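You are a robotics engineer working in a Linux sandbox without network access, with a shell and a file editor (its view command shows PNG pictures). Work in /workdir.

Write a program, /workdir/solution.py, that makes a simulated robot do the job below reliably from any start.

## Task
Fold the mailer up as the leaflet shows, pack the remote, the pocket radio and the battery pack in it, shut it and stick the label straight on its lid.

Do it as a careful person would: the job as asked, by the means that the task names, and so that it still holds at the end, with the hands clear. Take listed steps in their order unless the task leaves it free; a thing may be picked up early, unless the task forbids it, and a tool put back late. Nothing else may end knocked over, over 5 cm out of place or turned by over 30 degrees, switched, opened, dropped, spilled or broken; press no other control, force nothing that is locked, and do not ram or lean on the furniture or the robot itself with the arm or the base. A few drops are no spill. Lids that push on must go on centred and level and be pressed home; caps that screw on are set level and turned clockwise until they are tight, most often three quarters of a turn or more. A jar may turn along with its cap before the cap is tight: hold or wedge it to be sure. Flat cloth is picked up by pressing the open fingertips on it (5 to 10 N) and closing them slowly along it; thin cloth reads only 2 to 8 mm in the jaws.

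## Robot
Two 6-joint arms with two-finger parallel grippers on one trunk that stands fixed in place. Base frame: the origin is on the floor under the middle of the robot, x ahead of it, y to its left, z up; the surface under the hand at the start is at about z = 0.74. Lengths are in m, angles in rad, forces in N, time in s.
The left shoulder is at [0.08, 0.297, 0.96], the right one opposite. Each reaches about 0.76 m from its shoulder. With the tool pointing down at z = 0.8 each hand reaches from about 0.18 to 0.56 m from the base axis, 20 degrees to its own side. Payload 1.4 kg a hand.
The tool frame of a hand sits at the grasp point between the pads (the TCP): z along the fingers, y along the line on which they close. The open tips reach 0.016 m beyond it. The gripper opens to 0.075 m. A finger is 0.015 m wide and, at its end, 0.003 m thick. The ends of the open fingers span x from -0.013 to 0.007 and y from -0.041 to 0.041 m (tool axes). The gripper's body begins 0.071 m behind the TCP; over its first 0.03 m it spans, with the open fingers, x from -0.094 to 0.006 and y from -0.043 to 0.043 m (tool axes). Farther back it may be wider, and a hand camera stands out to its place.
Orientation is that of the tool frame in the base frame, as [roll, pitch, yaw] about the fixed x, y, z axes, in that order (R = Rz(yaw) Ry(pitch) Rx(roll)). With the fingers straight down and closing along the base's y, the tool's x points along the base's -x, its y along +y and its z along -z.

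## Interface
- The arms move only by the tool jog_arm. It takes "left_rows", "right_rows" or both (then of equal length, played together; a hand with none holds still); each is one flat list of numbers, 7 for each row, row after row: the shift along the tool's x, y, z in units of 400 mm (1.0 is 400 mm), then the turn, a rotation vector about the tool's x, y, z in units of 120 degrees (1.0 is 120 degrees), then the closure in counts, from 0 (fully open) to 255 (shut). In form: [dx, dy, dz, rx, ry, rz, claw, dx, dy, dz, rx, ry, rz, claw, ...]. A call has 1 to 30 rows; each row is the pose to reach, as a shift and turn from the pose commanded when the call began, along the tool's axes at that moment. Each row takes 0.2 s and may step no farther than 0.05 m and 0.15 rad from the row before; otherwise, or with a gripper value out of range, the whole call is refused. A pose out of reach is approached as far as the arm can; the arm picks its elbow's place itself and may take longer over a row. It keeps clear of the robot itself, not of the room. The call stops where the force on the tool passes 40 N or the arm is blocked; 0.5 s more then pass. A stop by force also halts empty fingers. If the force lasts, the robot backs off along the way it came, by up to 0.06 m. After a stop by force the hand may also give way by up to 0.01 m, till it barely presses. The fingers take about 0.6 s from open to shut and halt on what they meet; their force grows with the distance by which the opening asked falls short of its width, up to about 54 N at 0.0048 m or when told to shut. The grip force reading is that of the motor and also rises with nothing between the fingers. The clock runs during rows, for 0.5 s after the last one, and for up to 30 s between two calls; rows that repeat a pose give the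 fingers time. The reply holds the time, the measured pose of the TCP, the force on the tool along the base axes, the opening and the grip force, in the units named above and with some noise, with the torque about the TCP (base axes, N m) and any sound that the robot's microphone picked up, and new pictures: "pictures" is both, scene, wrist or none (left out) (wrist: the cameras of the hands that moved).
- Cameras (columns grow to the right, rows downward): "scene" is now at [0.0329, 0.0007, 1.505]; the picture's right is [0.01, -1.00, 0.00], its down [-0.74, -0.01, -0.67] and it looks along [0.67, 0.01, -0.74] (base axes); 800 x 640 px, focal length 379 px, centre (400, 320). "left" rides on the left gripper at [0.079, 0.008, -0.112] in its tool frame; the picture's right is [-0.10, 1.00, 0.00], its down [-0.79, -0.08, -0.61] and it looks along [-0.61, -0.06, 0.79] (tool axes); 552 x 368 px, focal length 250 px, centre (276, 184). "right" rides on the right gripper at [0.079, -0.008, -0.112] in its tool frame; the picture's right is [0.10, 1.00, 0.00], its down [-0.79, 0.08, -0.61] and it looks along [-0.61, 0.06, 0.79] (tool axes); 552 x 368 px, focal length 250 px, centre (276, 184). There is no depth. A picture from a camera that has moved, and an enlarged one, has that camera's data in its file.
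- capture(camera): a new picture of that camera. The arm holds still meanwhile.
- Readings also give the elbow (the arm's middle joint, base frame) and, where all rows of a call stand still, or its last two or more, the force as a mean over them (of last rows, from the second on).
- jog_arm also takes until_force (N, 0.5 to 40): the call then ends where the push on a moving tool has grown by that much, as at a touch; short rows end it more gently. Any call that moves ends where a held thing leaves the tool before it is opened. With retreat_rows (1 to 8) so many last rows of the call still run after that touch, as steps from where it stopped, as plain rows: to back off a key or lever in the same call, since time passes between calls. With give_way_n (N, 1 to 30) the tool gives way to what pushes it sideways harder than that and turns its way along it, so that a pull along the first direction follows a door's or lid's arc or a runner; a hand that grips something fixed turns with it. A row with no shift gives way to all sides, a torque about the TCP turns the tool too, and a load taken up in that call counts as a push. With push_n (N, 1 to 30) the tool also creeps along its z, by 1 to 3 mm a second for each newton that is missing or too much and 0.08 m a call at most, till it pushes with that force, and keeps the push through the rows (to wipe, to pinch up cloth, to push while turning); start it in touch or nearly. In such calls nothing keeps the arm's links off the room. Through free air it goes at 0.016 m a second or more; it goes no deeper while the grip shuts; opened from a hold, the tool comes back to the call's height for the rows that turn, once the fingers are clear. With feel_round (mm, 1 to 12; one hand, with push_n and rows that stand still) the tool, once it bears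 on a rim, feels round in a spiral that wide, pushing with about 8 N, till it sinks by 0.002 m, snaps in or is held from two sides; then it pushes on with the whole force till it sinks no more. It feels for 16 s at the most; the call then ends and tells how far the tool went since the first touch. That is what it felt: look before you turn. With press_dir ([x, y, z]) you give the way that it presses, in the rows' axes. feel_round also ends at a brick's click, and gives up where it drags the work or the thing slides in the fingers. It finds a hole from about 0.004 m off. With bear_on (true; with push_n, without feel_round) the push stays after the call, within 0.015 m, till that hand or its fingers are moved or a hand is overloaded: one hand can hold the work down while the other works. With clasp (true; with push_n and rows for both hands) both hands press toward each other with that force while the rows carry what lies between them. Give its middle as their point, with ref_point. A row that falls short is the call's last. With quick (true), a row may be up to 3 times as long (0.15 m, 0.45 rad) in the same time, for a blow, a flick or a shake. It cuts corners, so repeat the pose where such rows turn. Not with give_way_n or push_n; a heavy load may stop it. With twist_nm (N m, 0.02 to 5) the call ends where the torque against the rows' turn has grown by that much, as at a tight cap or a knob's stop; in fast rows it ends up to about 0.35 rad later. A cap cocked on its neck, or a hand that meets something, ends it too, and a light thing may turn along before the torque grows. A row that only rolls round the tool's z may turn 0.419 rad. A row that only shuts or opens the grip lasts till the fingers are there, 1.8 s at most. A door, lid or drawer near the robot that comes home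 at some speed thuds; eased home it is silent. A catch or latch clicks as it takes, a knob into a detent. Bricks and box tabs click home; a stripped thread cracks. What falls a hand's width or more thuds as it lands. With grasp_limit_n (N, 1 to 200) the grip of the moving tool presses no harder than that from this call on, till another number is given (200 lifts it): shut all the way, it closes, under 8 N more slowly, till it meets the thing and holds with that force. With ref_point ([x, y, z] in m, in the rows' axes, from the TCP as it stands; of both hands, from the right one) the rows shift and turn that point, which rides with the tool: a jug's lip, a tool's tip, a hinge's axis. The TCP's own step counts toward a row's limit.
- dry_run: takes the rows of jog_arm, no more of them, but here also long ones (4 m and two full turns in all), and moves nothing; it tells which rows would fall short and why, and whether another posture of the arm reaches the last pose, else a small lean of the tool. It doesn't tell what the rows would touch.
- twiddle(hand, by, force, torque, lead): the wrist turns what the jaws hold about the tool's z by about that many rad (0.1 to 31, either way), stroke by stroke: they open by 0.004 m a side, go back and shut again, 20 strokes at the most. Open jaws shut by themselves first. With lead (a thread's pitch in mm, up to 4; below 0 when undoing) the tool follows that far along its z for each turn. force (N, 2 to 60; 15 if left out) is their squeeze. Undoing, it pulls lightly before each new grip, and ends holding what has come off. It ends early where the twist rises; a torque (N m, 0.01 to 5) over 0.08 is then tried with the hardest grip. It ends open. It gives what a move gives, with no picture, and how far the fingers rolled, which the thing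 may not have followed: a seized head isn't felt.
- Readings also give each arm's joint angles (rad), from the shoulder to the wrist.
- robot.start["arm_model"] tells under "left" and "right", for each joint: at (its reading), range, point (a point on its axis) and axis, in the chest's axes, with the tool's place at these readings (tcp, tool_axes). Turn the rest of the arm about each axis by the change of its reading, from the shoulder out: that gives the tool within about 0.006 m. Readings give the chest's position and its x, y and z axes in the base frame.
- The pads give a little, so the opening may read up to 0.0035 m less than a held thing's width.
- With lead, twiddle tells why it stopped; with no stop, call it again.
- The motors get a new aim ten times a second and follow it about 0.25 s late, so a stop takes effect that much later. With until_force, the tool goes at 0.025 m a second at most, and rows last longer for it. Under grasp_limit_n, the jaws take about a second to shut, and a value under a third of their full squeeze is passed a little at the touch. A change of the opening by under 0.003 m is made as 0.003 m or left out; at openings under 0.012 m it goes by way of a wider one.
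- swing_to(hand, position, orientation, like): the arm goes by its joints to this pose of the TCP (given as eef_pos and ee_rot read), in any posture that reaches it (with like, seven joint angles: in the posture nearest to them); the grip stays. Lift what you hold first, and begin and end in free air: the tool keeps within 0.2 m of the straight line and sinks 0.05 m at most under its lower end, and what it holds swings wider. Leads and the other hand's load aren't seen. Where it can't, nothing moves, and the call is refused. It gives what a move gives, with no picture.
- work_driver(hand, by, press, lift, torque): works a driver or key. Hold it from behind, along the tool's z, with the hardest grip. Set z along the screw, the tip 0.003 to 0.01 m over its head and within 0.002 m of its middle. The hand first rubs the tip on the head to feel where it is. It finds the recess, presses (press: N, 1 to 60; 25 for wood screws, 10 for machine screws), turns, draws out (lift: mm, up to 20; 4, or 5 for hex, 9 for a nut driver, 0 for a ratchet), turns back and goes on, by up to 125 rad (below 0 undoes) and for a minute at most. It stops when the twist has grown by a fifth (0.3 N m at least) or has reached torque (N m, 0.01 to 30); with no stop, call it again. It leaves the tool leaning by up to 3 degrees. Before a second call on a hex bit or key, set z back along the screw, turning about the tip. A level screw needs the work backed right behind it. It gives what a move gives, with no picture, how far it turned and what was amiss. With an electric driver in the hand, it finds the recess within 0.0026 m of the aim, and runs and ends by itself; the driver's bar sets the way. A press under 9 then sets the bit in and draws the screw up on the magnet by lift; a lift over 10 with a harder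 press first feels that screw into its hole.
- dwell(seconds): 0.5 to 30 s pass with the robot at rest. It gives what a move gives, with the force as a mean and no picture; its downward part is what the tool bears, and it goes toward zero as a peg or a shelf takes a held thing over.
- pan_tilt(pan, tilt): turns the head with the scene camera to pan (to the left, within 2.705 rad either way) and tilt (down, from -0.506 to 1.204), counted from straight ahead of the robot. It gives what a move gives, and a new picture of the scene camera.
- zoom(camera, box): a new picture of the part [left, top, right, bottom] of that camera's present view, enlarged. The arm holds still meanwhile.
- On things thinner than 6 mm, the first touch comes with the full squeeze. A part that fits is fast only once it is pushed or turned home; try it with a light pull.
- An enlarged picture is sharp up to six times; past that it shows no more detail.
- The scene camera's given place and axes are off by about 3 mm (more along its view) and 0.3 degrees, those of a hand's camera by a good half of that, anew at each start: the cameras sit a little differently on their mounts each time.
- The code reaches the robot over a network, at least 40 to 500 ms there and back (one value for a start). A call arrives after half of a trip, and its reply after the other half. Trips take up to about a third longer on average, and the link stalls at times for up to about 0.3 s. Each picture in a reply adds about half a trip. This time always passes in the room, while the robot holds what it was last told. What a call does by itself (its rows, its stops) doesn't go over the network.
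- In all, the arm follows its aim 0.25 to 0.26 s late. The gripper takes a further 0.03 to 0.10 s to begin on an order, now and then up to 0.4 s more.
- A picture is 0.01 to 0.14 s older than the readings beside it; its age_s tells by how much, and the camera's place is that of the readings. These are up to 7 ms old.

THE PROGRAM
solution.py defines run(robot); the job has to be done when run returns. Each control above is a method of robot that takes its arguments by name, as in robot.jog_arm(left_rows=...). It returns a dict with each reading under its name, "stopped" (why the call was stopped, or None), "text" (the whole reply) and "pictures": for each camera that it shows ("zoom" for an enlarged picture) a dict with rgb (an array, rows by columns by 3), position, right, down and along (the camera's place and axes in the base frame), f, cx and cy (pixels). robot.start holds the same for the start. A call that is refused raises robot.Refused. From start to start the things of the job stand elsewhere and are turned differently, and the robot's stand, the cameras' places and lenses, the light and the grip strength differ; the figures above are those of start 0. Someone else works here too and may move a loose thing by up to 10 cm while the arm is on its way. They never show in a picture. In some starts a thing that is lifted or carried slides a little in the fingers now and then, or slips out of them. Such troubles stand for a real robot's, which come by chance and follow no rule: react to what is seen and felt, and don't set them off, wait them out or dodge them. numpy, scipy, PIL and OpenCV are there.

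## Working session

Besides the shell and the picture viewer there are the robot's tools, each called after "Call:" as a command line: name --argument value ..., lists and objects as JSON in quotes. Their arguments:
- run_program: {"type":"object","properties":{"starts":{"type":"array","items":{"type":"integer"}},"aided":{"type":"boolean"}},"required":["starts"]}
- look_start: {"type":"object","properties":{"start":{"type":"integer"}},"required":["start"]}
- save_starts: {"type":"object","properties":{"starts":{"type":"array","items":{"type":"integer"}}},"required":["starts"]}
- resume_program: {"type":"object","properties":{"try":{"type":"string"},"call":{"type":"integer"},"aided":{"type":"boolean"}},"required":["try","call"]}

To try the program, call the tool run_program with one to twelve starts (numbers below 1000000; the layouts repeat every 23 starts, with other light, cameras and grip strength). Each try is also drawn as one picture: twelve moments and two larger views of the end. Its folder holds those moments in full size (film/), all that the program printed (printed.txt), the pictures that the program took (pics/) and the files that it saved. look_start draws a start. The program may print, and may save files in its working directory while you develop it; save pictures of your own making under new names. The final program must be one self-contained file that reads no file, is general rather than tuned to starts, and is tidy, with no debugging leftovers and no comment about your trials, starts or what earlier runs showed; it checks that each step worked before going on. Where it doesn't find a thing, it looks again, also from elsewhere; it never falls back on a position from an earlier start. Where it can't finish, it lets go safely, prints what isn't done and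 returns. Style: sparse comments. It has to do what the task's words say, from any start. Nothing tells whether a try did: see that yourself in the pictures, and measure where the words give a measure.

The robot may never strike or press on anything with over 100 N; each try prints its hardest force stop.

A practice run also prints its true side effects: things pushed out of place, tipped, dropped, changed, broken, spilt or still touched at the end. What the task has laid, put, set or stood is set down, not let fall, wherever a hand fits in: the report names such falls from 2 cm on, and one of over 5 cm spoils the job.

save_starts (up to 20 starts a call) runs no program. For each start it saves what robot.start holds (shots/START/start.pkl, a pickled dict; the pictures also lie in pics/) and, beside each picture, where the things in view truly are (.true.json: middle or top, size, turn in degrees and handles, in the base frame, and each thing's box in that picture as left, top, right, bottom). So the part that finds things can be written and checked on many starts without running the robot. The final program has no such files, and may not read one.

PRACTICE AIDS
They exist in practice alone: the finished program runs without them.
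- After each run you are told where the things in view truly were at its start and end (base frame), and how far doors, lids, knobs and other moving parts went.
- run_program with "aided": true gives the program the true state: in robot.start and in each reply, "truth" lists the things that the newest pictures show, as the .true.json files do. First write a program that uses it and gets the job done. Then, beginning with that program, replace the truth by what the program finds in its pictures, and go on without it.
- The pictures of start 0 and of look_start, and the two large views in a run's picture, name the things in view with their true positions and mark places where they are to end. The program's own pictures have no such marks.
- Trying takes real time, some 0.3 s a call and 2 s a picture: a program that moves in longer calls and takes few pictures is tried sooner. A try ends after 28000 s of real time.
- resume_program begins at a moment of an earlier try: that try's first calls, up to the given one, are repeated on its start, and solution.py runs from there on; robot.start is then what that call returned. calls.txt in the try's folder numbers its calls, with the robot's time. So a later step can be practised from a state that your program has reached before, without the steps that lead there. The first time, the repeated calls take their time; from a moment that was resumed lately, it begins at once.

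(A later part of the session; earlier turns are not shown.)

```bash
cd /workdir; for s in 2 7 0 6 11; do echo "#### $s"; awk '/== STEP 2/{p=1} /== STEP 3/{p=0} p' runs/052_start$s/log.txt | grep -v -e waited -e CHECK -e "^slide" -e "slid lag" -e "down [lr]" | sed -e 's/\.[0-9]*  */ /g' | cut -c1-150 ; done
```

```text
#### 2
== STEP 2 crease the front wall
84 down [  32 -136 -0 ] r [29 -100 7] aim [29 -101 4] F [-0 -1 5] (398 4 -92) 
85 touch [  43 -121 -0.1522] r [39 -84 8] aim [47 -83 4] F [0 -1 4] (405 2 -91) 
86 pressed [  46 -127 -1.9888] r [42 -90 2] aim [83 -131 -36] F [1 0 22] (409 1 -91) 
87 squeezed 0 [  45 -125 -1.6319] r [41 -93 2] aim [83 -132 -36] F [0 -1 21] (410 1 -91) 
88 lifted 0 20 [  44 -124 20.1276] r [39 -95 13] aim [69 -101 -29] F [0 -6 20] (410 1 -91) front=20
89 lifted 0 18 [  43 -117 33.1424] r [38 -91 20] aim [62 -79 -32] F [0 -7 18] (410 1 -91) front=33
90 lifted 0 16 [  43 -112 40.3043] r [38 -87 23] aim [60 -69 -37] F [-1 -5 17] (410 1 -91) front=41
95 LOOK17 try 0 share 0 at [408 -3 -91] moved [0 -3 2] err [-2 -4 0] front:18/19 | front=19
#### 7
== STEP 2 crease the front wall
83 down [  33 -139 -0.2102] r [29 -102 7] aim [29 -102 4] F [-1 0 4] (395 4 -91) 
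84 touch [  41 -130 -0.3645] r [37 -93 7] aim [48 -84 4] F [-4 -1 3] (395 4 -91) 
85 touch [  49 -120 -0.1862] r [46 -83 7] aim [53 -79 4] F [-2 -0 3] (403 2 -89) 
86 pressed [  51 -135 -3.5822] r [47 -98 -1] aim [91 -145 -31] F [0 1 19] (404 2 -89) 
87 squeezed 0 [  52 -133 -3.2159] r [48 -100 -0] aim [91 -145 -31] F [1 -1 19] (404 2 -89) 
88 lifted 0 0 [  53 -119 16.7413] r [49 -91 10] aim [77 -114 -20] F [1 -2 17] (406 2 -89) 
89 lifted 0 0 [  55 -112 29.3377] r [49 -86 16] aim [69 -94 -20] F [1 -2 16] (406 2 -89) 
90 lifted 0 0 [  55 -103 39.8225] r [50 -81 22] aim [64 -75 -28] F [0 -3 15] (406 2 -89) 
95 LOOK17 try 0 share 0 at [401 -3 -89] moved [6 -2 1] err [-4 -5 -0] front:1/0 | 
crease the front wall: 14 degrees short
100 down [  32 -139 -0.0383] r [29 -102 7] aim [29 -103 4] F [-1 1 3] (405 2 -89) 
101 touch [  44 -122 -0.8861] r [41 -86 7] aim [48 -84 4] F [0 -1 7] (411 1 -88) 
102 pressed [  44 -135 -3.4348] r [40 -99 -0] aim [85 -147 -33] F [0 1 17] (412 1 -88) 
103 squeezed 0 [  45 -134 -3 ] r [40 -101 -0] aim [85 -147 -32] F [0 1 18] (413 1 -88) 
104 lifted 0 0 [  47 -117 15.8409] r [42 -89 9] aim [70 -115 -21] F [2 -2 16] (413 1 -88) 
105 lifted 0 0 [  48 -110 28.2264] r [43 -85 16] aim [63 -94 -21] F [1 -2 15] (413 1 -88) 
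106 lifted 0 0 [  48 -101 38 ] r [42 -79 20] aim [58 -75 -29] F [2 -5 17] (413 1 -88) 
111 LOOK18 try 0 share 0 at [411 -4 -88] moved [8 -1 1] err [-3 -5 -0] front:1/0 | 
crease the front wall: 14 degrees short
116 down [  32 -140 -0.5561] r [29 -103 6] aim [29 -102 4] F [-1 -0 4] (414 1 -88) 
117 touch [  44 -128 -0.5186] r [40 -92 7] aim [47 -84 5] F [-1 -4 3] (414 1 -88) 
118 touch [  52 -119 -0.4321] r [48 -83 7] aim [52 -79 5] F [1 -3 4] (423 0 -87) 
119 pressed [  51 -136 -4.1432] r [47 -99 -1] aim [89 -149 -33] F [0 1 19] (425 0 -87) 
120 squeezed 0 [  52 -132 -3.7622] r [48 -99 -1] aim [89 -149 -33] F [0 -1 18] (425 0 -87) 
121 lifted 0 0 [  55 -119 16.9071] r [50 -91 10] aim [76 -115 -22] F [2 -4 17] (426 0 -87) 
126 LOOK19 try 0 share 0 at [422 -6 -87] moved [5 -2 1] err [-4 -6 0] front:1/0 | 
crease the front wall: 14 degrees short
130 down [  32 -140 -0.4785] r [28 -104 6] aim [29 -103 4] F [0 -0 4] (426 0 -87) 
131 touch [  46 -126 -0 ] r [42 -89 7] aim [47 -84 5] F [-2 -0 3] (428 -1 -87) 
132 pressed [  45 -134 -3.9405] r [41 -97 -1] aim [82 -151 -34] F [-1 4 15] (431 -1 -86) 
133 squeezed 0 [  45 -131 -3.5839] r [41 -98 -1] aim [82 -151 -34] F [0 -0 17] (432 -1 -86) 
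134 lifted 0 0 [  47 -116 15.1309] r [42 -89 9] aim [69 -116 -23] F [0 -1 17] (433 -1 -86) 
139 LOOK20 try 0 share 0 at [429 -7 -86] moved [7 -1 1] err [-4 -6 -0] front:1/0 | 
crease the front wall: 14 degrees short
144 down [  31 -139 -0.3687] r [28 -103 7] aim [29 -103 4] F [0 0 4] (433 -1 -86) 
145 touch [  42 -128 -0.8216] r [39 -92 6] aim [47 -83 5] F [-2 -3 4] (433 -1 -86) 
146 touch [  50 -118 -0.5695] r [46 -81 7] aim [52 -78 5] F [-1 0 1] (443 -2 -85) 
147 pressed [  49 -136 -4.8718] r [45 -98 -2] aim [84 -153 -35] F [0 3 18] (445 -2 -85) 
148 squeezed 0 [  49 -132 -3.9969] r [45 -99 -1] aim [84 -153 -35] F [-1 1 19] (446 -2 -85) 
149 lifted 0 14 [  51 -121 17.4401] r [47 -92 11] aim [72 -116 -25] F [0 -2 17] (446 -2 -84) front=19
150 lifted 0 0 [  52 -112 28.2857] r [47 -87 16] aim [66 -94 -27] F [0 -3 15] (446 -2 -84) front=3
155 LOOK21 try 0 share 0 at [443 -7 -84] moved [6 -1 2] err [-4 -5 -0] front:6/6 | front=6
crease the front wall: 9 degrees short
GAVE UP crease the front wall ['insist:2286']
#### 0
== STEP 2 crease the front wall
75 down [  33 -137 -0.8764] r [29 -100 6] aim [29 -102 4] F [-0 1 3] (397 31 -87) 
76 touch [  42 -126 -1.0384] r [38 -89 6] aim [48 -83 4] F [0 -6 4] (399 30 -87) 
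77 pressed [  46 -129 -3.0167] r [42 -92 1] aim [84 -136 -39] F [0 1 19] (402 30 -86) 
78 squeezed 0 [  46 -127 -2.5605] r [42 -94 1] aim [84 -136 -39] F [-0 -1 21] (402 30 -86) 
79 lifted 0 20 [  45 -123 19.3552] r [40 -93 12] aim [71 -104 -32] F [-1 -6 20] (403 30 -86) front=19
80 lifted 0 14 [  44 -116 33.3202] r [40 -90 20] aim [64 -82 -35] F [-0 -5 18] (403 30 -86) front=32
81 lifted 0 14 [  44 -114 36.3273] r [39 -88 21] aim [63 -78 -37] F [-0 -9 20] (403 30 -86) front=36
86 LOOK14 try 0 share 0 at [404 32 -86] moved [2 -1 1] err [0 2 0] front:15/16 | front=16
== STEP 20 stand the lid up
398 clamped 0 r [52 -66 38] aim [52 -64 40] F [-1 1 1] (397 45 -87) 
400 LOOK61 try 0 share 0 at [398 47 -87] moved [0 -0 0] err [1 2 -0] topR:85/76 innerR:95/103 | 
  choose the lid l [180.0, 50.0, 45.0] room -8 slack 0 wingL:-8@1/fin9 flap:0@1/fin13
402 upright l [-76 48 146] aim [-75 40 148] F [-1 4 1] (398 46 -87 t1) wingL=3 lid=13
404 LOOK62 try 0 share 0 at [398 48 -87] moved [0 0 0] err [0 2 -0] lid:6/3 topR:85/77 innerR:95/102 | back=91 lid=3
== STEP 21 fold the left wing
  choose a fold of the lid l [-20.0, -1.0] room 27 slack 0.31
407 wingL held 0 l [-121 56 139] aim [-120 57 140] F [-1 -0 0] (398 46 -87) 
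408 wingL 120 l [-78 43 140] aim [-78 43 141] F [-5 -1 1] (398 46 -87) wingL=120 lid=0
  choose a wing l [55.0, 180.0] room 5 slack 0.29
414 pinch 90 0 l [-92 46 138] aim [-92 46 140] F [-1 1 -0] (398 46 -87) wingL=96
415 pinch 130 0 l [-68 51 137] aim [-66 51 140] F [-3 -1 0] (398 46 -87) wingL=130
416 pinch 160 0 l [-57 60 136] aim [-54 59 140] F [-2 -3 1] (399 46 -87) wingL=154 lid=-3
420 LOOK63 try 0 share 0 at [399 48 -87] moved [1 1 -0] err [0 2 -0] wingL:91/91 topR:85/77 innerR:95/102 | wingL=91
== STEP 22 fold the tuck flap
426 LOOK64 try 0 share 0 at [398 48 -87] moved [-1 0 -0] err [0 2 -0]  | 
429 clamped 0 l [-52 -66 37] aim [-52 -64 40] F [-1 -0 0] (398 46 -87) lid=0
431 LOOK65 try 0 share 0 at [398 48 -87] moved [-0 0 0] err [0 2 -0]  | 
  choose a fold of the lid r [-150.0, 1.0] room 19 slack 0.42
434 flap held 0 r [30 66 217] aim [30 67 219] F [1 -3 0] (398 46 -87) 
435 flap 92 r [31 40 190] aim [30 39 190] F [2 -4 5] (398 46 -87) flap=91
== STEP 23 fold the right wing
  choose a fold of the lid r [-160.0, 1.0] room 1 slack 0 feeder:1@1/body12
443 wingR held 0 r [120 67 137] aim [120 67 140] F [-0 0 -1] (398 46 -87) 
444 wingR 118 r [79 42 139] aim [79 42 141] F [7 -3 1] (399 46 -87) wingR=118 flap=45
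  choose a wing r [48.0, 180.0] room 5 slack 0.04
451 pinch 90 0 r [95 46 137] aim [92 46 140] F [2 2 0] (399 46 -87) wingR=94
452 pinch 130 0 r [71 51 137] aim [66 51 140] F [2 -2 0] (399 46 -87) wingR=126
453 pinch 160 0 r [60 60 137] aim [54 59 140] F [3 -3 0] (399 46 -87) wingR=153 lid=-3
457 LOOK66 try 0 share 0 at [399 48 -87] moved [1 -0 0] err [0 2 0] wingR:90/90 topR:85/77 | wingR=90
== STEP 24 turn the box for the label
  choose the label r [0.0, -1.0, 50.0, 48.0] room 22 slack 0.23
== STEP 25 shut the lid
463 LOOK67 try 0 share 0 at [399 49 -87] moved [-1 1 -1] err [1 2 -0]  | 
  choose the lid l [30.0, 0.0] room 36 slack 0.39
465 tuck 0 60 0 want [  0 51 212.] l [-2 49 209] aim [-4 48 203] F [0 2 2] (398 47 -87) flap=57 lid=4
466 tuck 0 78 0 want [  0 48 202.] l [-2 44 200] aim [-5 45 191] F [1 2 4] (398 47 -87) flap=72
467 tuck 2 96 0 want [  0 43 189.] l [-2 35 190] aim [-4 39 177] F [2 2 6] (398 47 -87) flap=84 lid=10
468 tuck 6 112 0 want [  0 37 175.] l [-3 22 175] aim [-3 33 162] F [-1 1 6] (398 47 -87) flap=101 lid=18
469 tuck 14 122 0 want [  0 25 163.] l [-3 2 159] aim [-3 16 146] F [-0 2 7] (398 47 -87) flap=105 lid=29
470 tuck 26 122 0 want [  0 7 151.] l [-3 -15 146] aim [-6 -9 131] F [1 1 8] (398 47 -87) flap=101 lid=40
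471 tuck 38 122 0 want [  0 -8 136.] l [-4 -27 123] aim [-8 -20 117] F [0 -0 3] (406 47 -88) flap=93 lid=56
472 tuck 48 122 0 want [  0 -18 121.] l [-5 -31 110] aim [-8 -26 108] F [5 3 1] (413 47 -88) flap=73 lid=64
473 tuck 56 122 0 want [  0 -24 108.] l [-4 -36 96] aim [-6 -29 97] F [4 4 1] (414 47 -88) lid=72
474 tuck 62 122 0 want [  0 -27 99.] l [-5 -35 86] aim [-4 -30 88] F [1 1 2] (418 47 -89) lid=77
475 tuck 68 120 0 want [  0 -31 89.] l [-3 -34 77] aim [-3 -30 80] F [0 2 1] (421 47 -89) lid=81
476 PEEK68 in (423 46 -89) flap=69
477 shut 72 0 l [-6 -53 74] aim [-12 -61 67] F [3 3 -0] (422 47 -89) flap=57
478 shut 80 0 l [-7 -62 63] aim [-16 -75 52] F [-0 -2 1] (421 47 -89) lid=85
479 shut 88 0 l [-7 -64 61] aim [-18 -80 41] F [-4 -3 6] (421 47 -89) flap=44
480 shut 91 0 l [-6 -65 57] aim [-31 -94 23] F [-6 -5 17] (421 47 -89) flap=39
483 LOOK69 try 0 share 0 unclear at [422 48 -88] moved [23 -1 -1] err [-0 2 -0] lid:70/58 flap:90/46 topR:85/77 | flap=46 lid=58
485 LOOK70 try 1 share 0 unclear at [473 32 -98] moved [75 -16 -10] err [12 -243 -39] lid:90/44 flap:90/48 | lid=44
486 LOOK71 try 2 share 0 at [461 278 -59] moved [62 229 28] err [-0 3 -0] lid:52/44 flap:16/48 | 
shut the lid: 34 degrees short
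  choose the lid l [30.0, 0.0] room 35 slack 0.33
488 tuck 0 60 0 want [ -0 50 212.] l [-4 45 202] aim [-4 46 203] F [3 8 2] (461 275 -59) 
489 tuck 0 78 0 want [  0 47 201.] l [-4 44 194] aim [-3 45 194] F [2 5 2] (461 275 -59) 
490 tuck 2 96 0 want [ -0 42 188.] l [-2 38 181] aim [-2 38 184] F [1 4 2] (461 275 -59) 
491 tuck 6 112 0 want [  0 36 175.] l [-1 30 171] aim [-1 30 174] F [1 7 1] (461 275 -59) 
492 tuck 14 122 0 want [  0 24 163.] l [-2 10 156] aim [-2 11 159] F [2 9 2] (461 275 -59) 
493 tuck 26 122 0 want [  0 6 150.] l [-7 -8 141] aim [-7 -10 141] F [2 5 2] (461 275 -59) lid=54
494 tuck 38 122 0 want [ -0 -9 135.] l [-9 -19 125] aim [-10 -21 124] F [3 6 1] (461 275 -59) lid=64
495 tuck 48 122 0 want [  0 -18 120.] l [-9 -28 109] aim [-11 -28 109] F [-3 -1 -1] (461 275 -59) lid=74
496 tuck 56 122 0 want [  0 -24 107.] l [-9 -32 99] aim [-11 -32 97] F [2 5 -1] (461 275 -59) lid=80
497 tuck 62 122 0 want [  0 -28 98.] l [-9 -34 88] aim [-9 -34 88] F [1 2 1] (461 275 -59) lid=86
498 tuck 68 120 0 want [  0 -31 88.] l [-5 -32 85] aim [-7 -35 80] F [-2 -2 8] (466 275 -59) 
499 PEEK72 in (466 275 -59) 
500 shut 72 0 l [-1 -37 90] aim [-11 -64 66] F [-0 4 5] (459 270 -55) 
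501 shut 80 0 l [-0 -34 90] aim [-14 -77 52] F [-6 -4 14] (458 269 -55) flap=41
502 shut 88 0 l [-1 -33 87] aim [-17 -83 41] F [-9 -5 20] (458 269 -55) flap=35
503 shut 91 0 l [-2 -34 82] aim [-29 -98 25] F [-7 -5 28] (458 269 -55) flap=30
506 LOOK73 try 0 share 0 unclear at [452 264 -54] moved [-8 -14 5] err [-1 3 -0] lid:72/69 flap:90/44 topR:85/77 | flap=44 lid=69
508 LOOK74 try 1 share 0 unclear at [454 273 -59] moved [-7 -4 0] err [-0 2 -0] lid:57/56 flap:90/50 | flap=50 lid=56
shut the lid: 29 degrees short
  choose the lid l [30.0, 0.0] room 33 slack 0.50
510 tuck 0 60 0 want [  0 47 211.] l [-4 47 200] aim [-4 44 202] F [-0 -2 -0] (454 271 -59) 
511 tuck 0 78 0 want [ -0 45 200.] l [-4 41 189] aim [-3 40 195] F [0 0 -0] (454 271 -59) 
512 tuck 2 96 0 want [ -0 40 187.] l [-4 34 181] aim [-1 34 187] F [1 1 1] (454 271 -59) 
513 tuck 6 112 0 want [  0 34 173.] l [-0 27 169] aim [1 27 174] F [1 4 1] (454 271 -59) 
514 tuck 14 122 0 want [ -0 22 161.] l [-1 9 154] aim [-1 9 158] F [0 2 1] (454 271 -59) 
515 tuck 26 122 0 want [ -0 5 149.] l [-7 -13 137] aim [-6 -12 140] F [2 5 0] (454 271 -59) 
516 tuck 38 122 0 want [ -0 -10 133.] l [-8 -22 122] aim [-10 -23 122] F [2 4 0] (454 271 -59) lid=65
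517 tuck 48 122 0 want [  0 -19 118.] l [-9 -27 108] aim [-12 -29 108] F [4 4 0] (454 271 -59) lid=73
518 tuck 56 122 0 want [ -0 -25 106.] l [-9 -31 97] aim [-11 -32 96] F [4 4 0] (454 271 -59) lid=80
519 tuck 62 122 0 want [ -0 -28 96.] l [-8 -33 88] aim [-8 -34 87] F [2 1 2] (454 271 -59) lid=86
520 tuck 68 120 0 want [  0 -31 86.] l [-3 -29 86] aim [-6 -36 79] F [-2 -1 7] (461 270 -59) flap=43
521 PEEK75 in (461 270 -59) 
522 shut 72 0 l [-0 -38 91] aim [-12 -66 64] F [-1 3 2] (452 267 -55) 
523 shut 80 0 l [-0 -33 91] aim [-15 -79 50] F [-6 -2 13] (452 266 -55) flap=39
524 shut 88 0 l [-1 -32 85] aim [-17 -84 39] F [-8 -5 22] (452 266 -55) flap=32
525 shut 91 0 l [-1 -34 81] aim [-29 -99 23] F [-10 -5 31] (452 266 -55) flap=23
528 LOOK76 try 0 share 0 unclear at [446 260 -54] moved [-8 -14 5] err [0 3 -0] lid:72/71 flap:90/40 topR:85/77 | flap=40 lid=71
530 LOOK77 try 1 share 0 unclear at [448 271 -60] moved [-6 -3 -1] err [-0 3 0] lid:55/56 flap:90/45 | flap=45 lid=56
shut the lid: 31 degrees short
  choose the lid l [30.0, 0.0] room 33 slack 0.48
532 tuck 0 60 0 want [  0 47 211.] l [-6 43 201] aim [-4 43 202] F [-2 -7 -3] (448 268 -60) 
533 tuck 0 78 0 want [ -0 44 200.] l [-5 41 190] aim [-2 41 194] F [-1 -8 -2] (448 268 -60) 
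534 tuck 2 96 0 want [  0 39 187.] l [-2 35 181] aim [0 36 185] F [1 3 1] (448 268 -60) 
535 tuck 6 112 0 want [  0 33 173.] l [-2 28 171] aim [1 28 174] F [-1 -5 -2] (448 268 -60) 
536 tuck 14 122 0 want [  0 22 161.] l [-1 7 156] aim [1 8 158] F [1 5 0] (448 268 -60) 
537 tuck 26 122 0 want [  0 4 148.] l [-8 -13 139] aim [-6 -13 140] F [1 7 -1] (448 268 -60) 
538 tuck 38 122 0 want [  0 -10 133.] l [-9 -22 122] aim [-9 -23 122] F [2 6 0] (448 268 -60) lid=65
539 tuck 48 122 0 want [  0 -19 118.] l [-10 -29 107] aim [-10 -30 108] F [3 5 0] (448 268 -60) lid=74
540 tuck 56 122 0 want [  0 -25 105.] l [-9 -33 95] aim [-9 -33 96] F [0 2 0] (448 268 -60) lid=81
541 tuck 62 122 0 want [ -0 -28 96.] l [-8 -34 87] aim [-7 -35 87] F [-0 2 1] (448 268 -60) lid=86
542 tuck 68 120 0 want [  0 -31 86.] l [-3 -30 87] aim [-5 -36 79] F [-2 -1 3] (456 267 -60) flap=40
543 PEEK78 in (456 267 -60) 
544 shut 72 0 l [-0 -38 90] aim [-12 -66 64] F [1 3 5] (446 263 -56) 
545 shut 80 0 l [-0 -34 90] aim [-15 -79 50] F [-5 1 15] (446 263 -56) flap=35
546 shut 88 0 l [-1 -34 84] aim [-17 -85 39] F [-12 -5 22] (446 263 -56) flap=28
  ! 547 jog_arm ['stopped in row 3 (left hand): the force on the tool passed its limit at 40 N (the readings are from after the stop); the commanded p
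shut the lid: a hand met something
552 LOOK79 try 0 share 0 at [449 265 -56] moved [1 -5 4] err [-0 2 -0] lid:54/56 flap:90/41 | flap=41 lid=56
  choose the lid l [30.0, 0.0] room 33 slack 0.50
554 tuck 0 60 0 want [ -0 46 211.] l [-3 35 187] aim [-4 43 202] F [-1 -2 -1] (449 263 -56) 
555 tuck 0 78 0 want [ -0 44 200.] l [-3 39 187] aim [-4 46 203] F [-1 -1 -1] (449 263 -56) 
556 tuck 2 96 0 want [  0 39 187.] l [-3 34 171] aim [-3 41 188] F [0 3 2] (449 263 -56) 
557 tuck 6 112 0 want [ -0 33 173.] l [-3 24 155] aim [-1 33 173] F [-1 -0 0] (449 263 -56) 
< truncated lines 187-258 >
...51 -127 -1.0871] r [46 -93 2] aim [79 -134 -43] F [1 -2 20] (452 -3 -85) 
95 lifted 0 23 [  51 -121 20.5629] r [45 -92 14] aim [68 -97 -37] F [2 -7 20] (453 -3 -85) front=34
96 lifted 0 17 [  55 -125 28.6795] r [50 -100 14] aim [60 -71 -44] F [-0 -8 16] (453 -3 -85) front=48
97 lifted 0 17 [  47 -111 30.8048] r [41 -84 21] aim [64 -86 -39] F [1 -5 18] (453 -3 -85) front=42
  ! 99 jog_arm ['stopped in row 3 (right hand): the held thing left the tool; the commanded pose is now the measured one']
104 LOOK16 try 0 share 0 at [452 -3 -86] moved [4 -3 1] err [-3 -0 -1] front:19/20 | front=20
== STEP 20 stand the lid up
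433 clamped 0 r [54 -67 38] aim [52 -64 40] F [-0 1 -0] (430 45 -92) 
435 LOOK63 try 0 share 0 at [427 45 -92] moved [-0 -0 -0] err [-3 0 0] topR:85/79 | 
  choose the lid l [165.0, 40.0, 45.0] room -9 slack 0 wingL:-9@1/fin12 flap:-7@1/fin14 lid:-3@1/fin8
437 upright l [-92 53 141] aim [-75 41 148] F [-2 5 0] (438 38 -96) wingL=75 lid=-6
439 LOOK64 try 0 share 0 at [435 39 -96] moved [8 -7 -5] err [-3 1 -0] lid:-19/nan wingL:-3/41 topR:85/78 innerR:95/101 | wingL=41
stand the lid up: 11 degrees short
442 carried r [57 -66 36] aim [89 -88 -11] F [3 -1 21] (423 52 -87) 
443 LOOK65 try 0 share 0 at [421 52 -87] moved [-3 2 3] err [-2 0 0] topR:85/78 innerR:95/101 | 
  choose the lid l [180.0, 50.0, 45.0] room -6 slack 0 wingL:-6@1/fin9 flap:2@1/body2
445 upright l [-75 48 145] aim [-75 40 148] F [-1 4 -1] (423 52 -87 t1) lid=11
447 LOOK66 try 0 share 0 at [421 53 -86] moved [0 0 0] err [-3 1 -0] lid:7/nan topR:85/78 innerR:95/101 | back=91
== STEP 21 fold the left wing
450 carried r [55 -71 36] aim [89 -90 -11] F [2 -1 18] (419 53 -88) lid=2
451 LOOK67 try 0 share 0 at [416 53 -88] moved [-8 3 2] err [-3 0 -0] topR:85/78 innerR:95/101 | 
  choose a fold of the lid l [-20.0, -1.0] room 27 slack 0.35
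454 wingL held 0 l [-109 41 139] aim [-113 41 139] F [-1 -0 1] (419 53 -88) 
455 wingL 122 l [-81 43 142] aim [-77 43 141] F [-0 1 0] (419 53 -88) wingL=122 lid=-3
  choose a wing l [55.0, 180.0] room 5 slack 0.37
462 pinch 90 0 l [-93 43 136] aim [-92 46 140] F [-1 1 -0] (419 54 -88) wingL=98
463 pinch 130 0 l [-69 46 137] aim [-66 51 140] F [-1 -2 0] (419 54 -88) wingL=129
464 pinch 160 0 l [-57 57 137] aim [-54 59 140] F [-1 -2 0] (419 54 -88) wingL=155
468 LOOK68 try 0 share 0 at [417 55 -88] moved [1 1 0] err [-2 1 -0] wingL:92/92 topR:85/78 innerR:95/101 | wingL=92
== STEP 22 fold the tuck flap
474 LOOK69 try 0 share 0 at [417 55 -88] moved [-0 0 -0] err [-2 1 -0]  | 
477 clamped 0 l [-52 -69 39] aim [-52 -64 40] F [-0 1 1] (417 54 -87) 
479 LOOK70 try 0 share 0 at [415 55 -88] moved [-2 0 1] err [-2 1 -1]  | 
  choose a fold of the lid r [-150.0, 1.0] room 19 slack 0.40
482 flap held 0 r [28 66 214] aim [30 68 219] F [1 1 0] (417 54 -88) lid=0
483 flap 96 r [30 39 189] aim [30 38 188] F [0 -3 4] (417 54 -87) flap=92
== STEP 23 fold the right wing
  choose a fold of the lid r [-160.0, 1.0] room 2 slack 0 flap:2@7/fin10
490 wingR held 0 r [120 65 139] aim [120 66 140] F [-0 -1 1] (418 54 -88) 
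491 wingR 112 r [82 40 141] aim [82 40 141] F [5 -4 1] (418 54 -87) wingR=112 flap=51
  choose a wing r [55.0, 180.0] room 6 slack 0.13
498 pinch 90 0 r [96 45 138] aim [92 46 140] F [1 1 -1] (418 54 -88) wingR=93
499 pinch 130 0 r [72 51 140] aim [66 51 140] F [2 -2 0] (418 54 -88) wingR=125
500 pinch 160 0 r [62 60 139] aim [54 59 140] F [4 -2 -0] (418 54 -87) wingR=152 lid=-3
504 LOOK71 try 0 share 0 at [415 55 -87] moved [1 -1 0] err [-3 1 -0] wingR:90/90 topR:85/78 | wingR=90
== STEP 24 turn the box for the label
  choose the label r [0.0, -1.0, 40.0, 40.0] room 20 slack 0.41
== STEP 25 shut the lid
510 LOOK72 try 0 share 0 at [415 55 -88] moved [-0 -0 -0] err [-3 1 0]  | 
  choose the lid l [30.0, 0.0] room 36 slack 0.30
512 tuck 0 60 0 want [ -0 51 212.] l [-0 46 208] aim [-4 48 202] F [1 3 2] (418 54 -88) flap=60 lid=4
513 tuck 0 78 0 want [ -0 48 202.] l [-1 43 198] aim [-6 47 190] F [2 2 4] (418 54 -88) flap=77
514 tuck 2 96 0 want [ -0 43 188.] l [-2 36 190] aim [-6 42 177] F [-2 -10 0] (418 54 -88) flap=86 lid=9
515 tuck 6 112 0 want [  0 37 175.] l [-1 23 176] aim [-5 34 162] F [1 4 7] (418 54 -88) flap=101 lid=16
516 tuck 14 122 0 want [  0 25 163.] l [-1 4 160] aim [-6 17 146] F [1 0 8] (418 54 -88) flap=106 lid=27
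517 tuck 26 122 0 want [  0 7 151.] l [-2 -15 142] aim [-9 -8 130] F [-0 -0 5] (418 54 -88) lid=39
518 tuck 38 122 0 want [ -0 -8 135.] l [-3 -26 128] aim [-12 -20 118] F [2 1 4] (418 54 -88) lid=48
519 tuck 48 122 0 want [ -0 -18 121.] l [-4 -30 114] aim [-12 -26 108] F [0 1 2] (423 56 -88) flap=102 lid=57
520 tuck 56 122 0 want [ -0 -24 108.] l [-4 -34 105] aim [-12 -29 96] F [0 -0 5] (424 56 -88) lid=62
521 tuck 62 122 0 want [ -0 -27 98.] l [-5 -32 91] aim [-10 -30 87] F [0 -0 3] (440 58 -88) flap=76 lid=72
522 tuck 68 120 0 want [  0 -31 89.] l [-6 -35 78] aim [-7 -30 79] F [-1 -2 4] (440 58 -88) lid=78
523 PEEK73 in (440 58 -88) 
524 shut 72 0 l [-6 -55 76] aim [-12 -62 66] F [1 4 1] (440 58 -89) flap=61
525 shut 80 0 l [-8 -67 60] aim [-15 -75 51] F [-1 -2 2] (439 58 -88) lid=86
526 shut 88 0 l [-8 -68 58] aim [-18 -81 40] F [-3 -6 8] (439 58 -88) flap=47
527 shut 91 0 l [-8 -68 56] aim [-31 -95 22] F [-3 -6 18] (439 58 -88) flap=39
530 LOOK74 try 0 share 0 unclear at [437 58 -88] moved [22 3 -1] err [-4 1 -0] lid:70/59 flap:90/49 topR:85/78 | flap=49 lid=59
532 LOOK75 try 1 share 0 unclear at [509 109 -86] moved [94 54 2] err [47 -173 -29] lid:67/44 flap:90/50 | lid=44
533 LOOK76 try 2 share 0 at [460 283 -57] moved [44 229 31] err [-2 1 -0] lid:44/44 flap:50/50 | 
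shut the lid: 42 degrees short
  choose the lid l [30.0, 0.0] room 34 slack 0.37
535 tuck 0 60 0 want [ -0 48 212.] l [-4 45 198] aim [-4 45 203] F [-1 -5 -1] (462 282 -57) 
536 tuck 0 78 0 want [  0 46 201.] l [-3 42 191] aim [-3 44 196] F [0 -0 -0] (462 282 -57) 
537 tuck 2 96 0 want [ -0 41 187.] l [-2 36 183] aim [-2 38 187] F [0 4 1] (462 282 -57) 
538 tuck 6 112 0 want [ -0 35 174.] l [-1 28 170] aim [-1 30 174] F [1 4 1] (462 282 -57) 
539 tuck 14 122 0 want [ -0 23 162.] l [-2 9 155] aim [-2 11 158] F [1 2 0] (462 282 -57) 
540 tuck 26 122 0 want [ -0 5 149.] l [-6 -9 140] aim [-7 -9 140] F [2 4 1] (462 282 -57) lid=53
541 tuck 38 122 0 want [  0 -9 134.] l [-9 -19 124] aim [-11 -20 123] F [2 7 1] (462 282 -57) lid=64
542 tuck 48 122 0 want [  0 -19 119.] l [-9 -27 109] aim [-12 -26 108] F [4 6 -0] (462 282 -57) lid=72
543 tuck 56 122 0 want [ -0 -24 106.] l [-10 -30 98] aim [-11 -30 96] F [-0 2 1] (462 282 -57) lid=80
544 tuck 62 122 0 want [ -0 -28 97.] l [-9 -33 88] aim [-9 -33 88] F [1 3 1] (462 282 -57) lid=85
545 tuck 68 120 0 want [ -0 -31 87.] l [-6 -33 85] aim [-6 -34 80] F [-1 -0 6] (467 281 -57) 
546 PEEK77 in (467 281 -57) 
547 shut 72 0 l [-2 -41 88] aim [-12 -64 65] F [-4 3 4] (457 277 -52) 
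548 shut 80 0 l [-1 -38 89] aim [-15 -77 51] F [-5 -2 14] (456 275 -51) flap=43
549 shut 88 0 l [-2 -37 84] aim [-17 -83 40] F [-8 -4 21] (456 275 -51) flap=36
550 shut 91 0 l [-3 -38 80] aim [-29 -96 23] F [-10 -3 28] (456 275 -51) lid=88 flap=30
553 LOOK78 try 0 share 0 unclear at [459 269 -51] moved [-0 -14 6] err [-4 1 -0] lid:67/66 flap:90/46 topR:85/77 | flap=46 lid=66
555 LOOK79 try 1 share 0 unclear at [460 277 -55] moved [1 -6 2] err [-3 0 -0] lid:56/56 flap:90/53 | flap=53 lid=56
shut the lid: 30 degrees short
  choose the lid l [30.0, 0.0] room 33 slack 0.51
557 tuck 0 60 0 want [  0 46 211.] l [-0 43 199] aim [-4 44 202] F [-3 -8 -3] (463 277 -55) 
558 tuck 0 78 0 want [ -0 44 200.] l [-4 41 190] aim [-6 42 195] F [0 1 1] (463 277 -55) 
559 tuck 2 96 0 want [ -0 39 187.] l [-4 35 182] aim [-4 36 185] F [2 9 2] (463 277 -55) 
560 tuck 6 112 0 want [ -0 33 173.] l [-0 25 171] aim [-2 27 173] F [3 6 2] (463 277 -55) 
561 tuck 14 122 0 want [  0 22 161.] l [-4 7 155] aim [-4 10 157] F [1 5 1] (463 277 -55) 
562 tuck 26 122 0 want [  0 4 148.] l [-9 -12 137] aim [-8 -10 138] F [1 5 1] (463 277 -55) 
563 tuck 38 122 0 want [ -0 -10 132.] l [-10 -21 122] aim [-12 -20 121] F [2 4 2] (463 277 -55) lid=64
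564 tuck 48 122 0 want [ -0 -19 118.] l [-10 -27 106] aim [-12 -27 107] F [0 2 2] (463 277 -55) lid=73
565 tuck 56 122 0 want [ -0 -25 105.] l [-10 -31 95] aim [-11 -30 95] F [-2 -0 -0] (463 277 -55) lid=80
566 tuck 62 122 0 want [  0 -28 96.] l [-10 -33 87] aim [-9 -32 86] F [0 1 2] (463 277 -55) lid=85
567 tuck 68 120 0 want [ -0 -31 86.] l [-5 -31 85] aim [-7 -34 78] F [-2 -2 6] (469 275 -55) flap=44
568 PEEK80 in (469 275 -55) 
569 shut 72 0 l [-2 -43 88] aim [-12 -65 64] F [1 3 4] (456 270 -50) 
570 shut 80 0 l [-2 -39 88] aim [-15 -78 49] F [-7 -5 15] (456 268 -50) flap=39
571 shut 88 0 l [-3 -37 84] aim [-18 -83 38] F [-9 -5 22] (456 268 -50) flap=33
572 shut 91 0 l [-4 -39 80] aim [-31 -96 22] F [-10 -5 28] (456 268 -50) lid=88 flap=26
575 LOOK81 try 0 share 0 unclear at [448 259 -49] moved [-12 -18 6] err [-4 1 -0] lid:72/71 flap:90/41 topR:85/77 | flap=41 lid=71
577 LOOK82 try 1 share 0 unclear at [451 274 -56] moved [-9 -3 -1] err [-3 0 -0] lid:56/56 flap:90/45 | flap=45 lid=56
shut the lid: 30 degrees short
  choose the lid l [30.0, 0.0] room 33 slack 0.52
579 tuck 0 60 0 want [ -0 46 211.] l [-3 43 199] aim [-4 43 202] F [-2 -5 -2] (454 274 -56) 
580 tuck 0 78 0 want [  0 44 200.] l [-3 40 191] aim [-4 41 194] F [0 -0 0] (454 274 -56) 
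581 tuck 2 96 0 want [ -0 39 187.] l [-3 34 181] aim [-3 35 185] F [4 7 2] (454 274 -56) 
582 tuck 6 112 0 want [  0 33 173.] l [0 27 171] aim [-1 28 173] F [2 10 1] (454 274 -56) 
583 tuck 14 122 0 want [  0 22 161.] l [-2 8 155] aim [-3 9 157] F [2 8 1] (454 274 -56) 
584 tuck 26 122 0 want [  0 4 148.] l [-7 -11 137] aim [-8 -10 139] F [2 7 0] (454 274 -56) 
585 tuck 38 122 0 want [  0 -10 132.] l [-10 -20 122] aim [-12 -20 122] F [1 4 0] (454 274 -56) lid=64
586 tuck 48 122 0 want [  0 -19 117.] l [-10 -26 108] aim [-12 -27 107] F [1 6 0] (454 274 -56) lid=72
587 tuck 56 122 0 want [ -0 -25 105.] l [-10 -31 96] aim [-11 -30 95] F [1 1 -0] (454 274 -56) lid=80
588 tuck 62 122 0 want [ -0 -28 95.] l [-10 -33 87] aim [-9 -33 87] F [0 -0 4] (454 274 -56) lid=85
589 tuck 68 120 0 want [  0 -31 86.] l [-4 -31 85] aim [-6 -34 79] F [-1 0 4] (459 272 -56) flap=41
590 PEEK83 in (459 272 -56) 
591 shut 72 0 l [-2 -42 88] aim [-12 -66 64] F [-0 3 5] (448 268 -51) 
592 shut 80 0 l [-2 -38 88] aim [-15 -78 49] F [-3 -2 15] (447 267 -50) flap=36
593 shut 88 0 l [-3 -38 82] aim [-18 -83 38] F [-10 -3 23] (447 267 -50) lid=88 flap=29
594 shut 91 0 l [-4 -38 79] aim [-30 -96 22] F [-10 -7 31] (447 267 -50) flap=20
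597 LOOK84 try 0 share 0 unclear at [432 254 -51] moved [-19 -20 6] err [-4 -1 0] lid:73/72 flap:90/37 topR:85/77 | lid=72 flap=37
599 LOOK85 try 1 share 0 unclear at [435 270 -57] moved [-16 -4 -1] err [-3 1 -0] lid:56/56 flap:90/38 | lid=56
shut the lid: 30 degrees short
  choose the lid l [30.0, 0.0] room 33 slack 0.46
601 tuck 0 60 0 want [ -0 46 211.] l [-3 42 200] aim [-4 43 202] F [-2 -3 -1] (438 269 -57) 
602 tuck 0 78 0 want [ -0 44 200.] l [-4 40 190] aim [-4 42 195] F [-1 -2 -1] (438 269 -57) 
603 tuck 2 96 0 want [ -0 39 186.] l [-3 35 180] aim [-2 36 185] F [3 8 2] (438 269 -57) 
604 tuck 6 112 0 want [ -0 33 173.] l [-1 27 170] aim [-1 27 174] F [1 5 2] (438 269 -57) 
605 tuck 14 122 0 want [  0 22 161.] l [-1 8 155] aim [-2 9 158] F [4 7 1] (438 269 -57) 
606 tuck 26 122 0 want [  0 4 148.] l [-7 -13 138] aim [-7 -11 140] F [2 7 1] (438 269 -57) 
607 tuck 38 122 0 want [  0 -10 132.] l [-10 -21 123] aim [-12 -20 122] F [1 1 1] (438 269 -57) lid=64
608 tuck 48 122 0 want [  0 -19 117.] l [-10 -27 108] aim [-12 -27 108] F [-3 -2 1] (438 269 -57) lid=72
609 tuck 56 122 0 want [  0 -25 105.] l [-10 -32 96] aim [-11 -30 96] F [1 4 0] (438 269 -57) lid=80
610 tuck 62 122 0 want [ -0 -28 95.] l [-9 -34 88] aim [-9 -33 87] F [0 2 1] (438 269 -57) lid=85
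611 tuck 68 120 0 want [ -0 -31 86.] l [-6 -33 84] aim [-6 -34 79] F [-4 -3 8] (441 268 -57) 
612 PEEK86 in (441 268 -57) 
613 shut 72 0 l [-2 -41 87] aim [-12 -66 64] F [-0 3 5] (435 262 -54) 
614 shut 80 0 l [-1 -38 88] aim [-15 -78 50] F [-6 -2 13] (434 260 -54) flap=33
615 shut 88 0 l [-2 -37 82] aim [-18 -83 39] F [-9 -3 22] (434 260 -54) lid=88 flap=26
616 shut 91 0 l [-3 -38 79] aim [-30 -96 23] F [-11 -5 33] (434 260 -54) flap=17
619 LOOK87 try 0 share 0 unclear at [419 248 -54] moved [-16 -22 3] err [-5 -1 -0] lid:72/72 flap:90/35 topR:85/77 | flap=35 lid=72
621 LOOK88 try 1 share 0 unclear at [424 263 -60] moved [-12 -7 -3] err [-2 1 -0] lid:56/56 flap:90/37 | lid=56
shut the lid: 30 degrees short
GAVE UP shut the lid ['insist:2286']
#### 11
== STEP 2 crease the front wall
57 down [  33 -138 -0.2858] r [29 -101 7] aim [29 -102 4] F [-2 1 2] (432 3 -87) 
58 touch [  46 -119 -0.3278] r [43 -83 8] aim [47 -82 5] F [1 -1 3] (441 2 -85) 
59 pressed [  48 -132 -1.6876] r [44 -95 2] aim [80 -143 -40] F [-0 2 19] (443 1 -85) 
60 squeezed 0 [  49 -130 -1.5372] r [44 -97 2] aim [80 -143 -40] F [1 -2 20] (444 1 -85) 
61 lifted 0 0 [  50 -120 19.0275] r [45 -92 12] aim [69 -107 -32] F [2 -7 19] (446 1 -85) 
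62 lifted 0 0 [  50 -113 32.6312] r [45 -87 20] aim [63 -87 -35] F [1 -5 19] (446 1 -85) 
67 LOOK11 try 0 share 0 at [444 4 -85] moved [5 -2 2] err [-3 3 0] front:1/0 | 
crease the front wall: 14 degrees short
72 down [  32 -139 -0 ] r [29 -103 7] aim [29 -102 4] F [-0 -0 4] (447 1 -85) 
73 touch [  46 -122 -0 ] r [42 -85 7] aim [47 -82 5] F [0 -2 3] (453 1 -84) 
74 pressed [  48 -131 -1.9851] r [44 -94 2] aim [78 -145 -42] F [1 1 20] (456 1 -84) 
75 squeezed 0 [  49 -128 -1.7053] r [45 -95 2] aim [78 -145 -42] F [2 -3 22] (457 1 -84) 
76 lifted 0 18 [  49 -121 20.8429] r [44 -93 14] aim [67 -108 -34] F [-2 -1 19] (458 1 -84) front=20
77 lifted 0 17 [  49 -114 34.4579] r [44 -88 21] aim [61 -86 -38] F [0 -6 19] (458 1 -84) front=33
78 lifted 0 16 [  49 -115 34.0042] r [44 -88 21] aim [61 -88 -37] F [-2 1 19] (458 1 -84) 
83 LOOK12 try 0 share 0 at [456 3 -83] moved [5 -1 1] err [-2 2 -0] front:13/14 | front=14
crease the front wall: 2 degrees short
88 down [  32 -139 -0.2721] r [29 -102 7] aim [29 -102 4] F [-2 2 5] (458 1 -83) 
89 touch [  42 -126 -0.5288] r [39 -89 7] aim [47 -80 5] F [-1 -4 2] (458 1 -83) 
90 touch [  50 -118 -0.4526] r [46 -81 7] aim [52 -75 6] F [1 -6 3] (467 -1 -82) 
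91 pressed [  50 -131 -1 ] r [46 -94 2] aim [78 -145 -44] F [1 -1 22] (468 -1 -82) 
92 squeezed 0 [  52 -128 -1 ] r [47 -95 1] aim [79 -145 -44] F [-0 -2 21] (469 -1 -82) 
93 lifted 0 10 [  52 -120 20.7267] r [47 -91 14] aim [69 -106 -37] F [1 -7 19] (470 -1 -82) front=34
94 lifted 0 10 [  51 -112 33.7822] r [46 -86 21] aim [61 -77 -45] F [-1 -2 18] (470 -1 -82) front=47
95 lifted 0 10 [  50 -116 29.9216] r [45 -89 19] aim [65 -94 -38] F [-2 4 16] (470 -1 -82) front=43
  ! 97 jog_arm ['stopped in row 3 (right hand): the held thing left the tool; the commanded pose is now the measured one']
102 LOOK13 try 0 share 0 at [473 2 -82] moved [8 -2 1] err [-2 2 -0] front:20/21 | front=21
```

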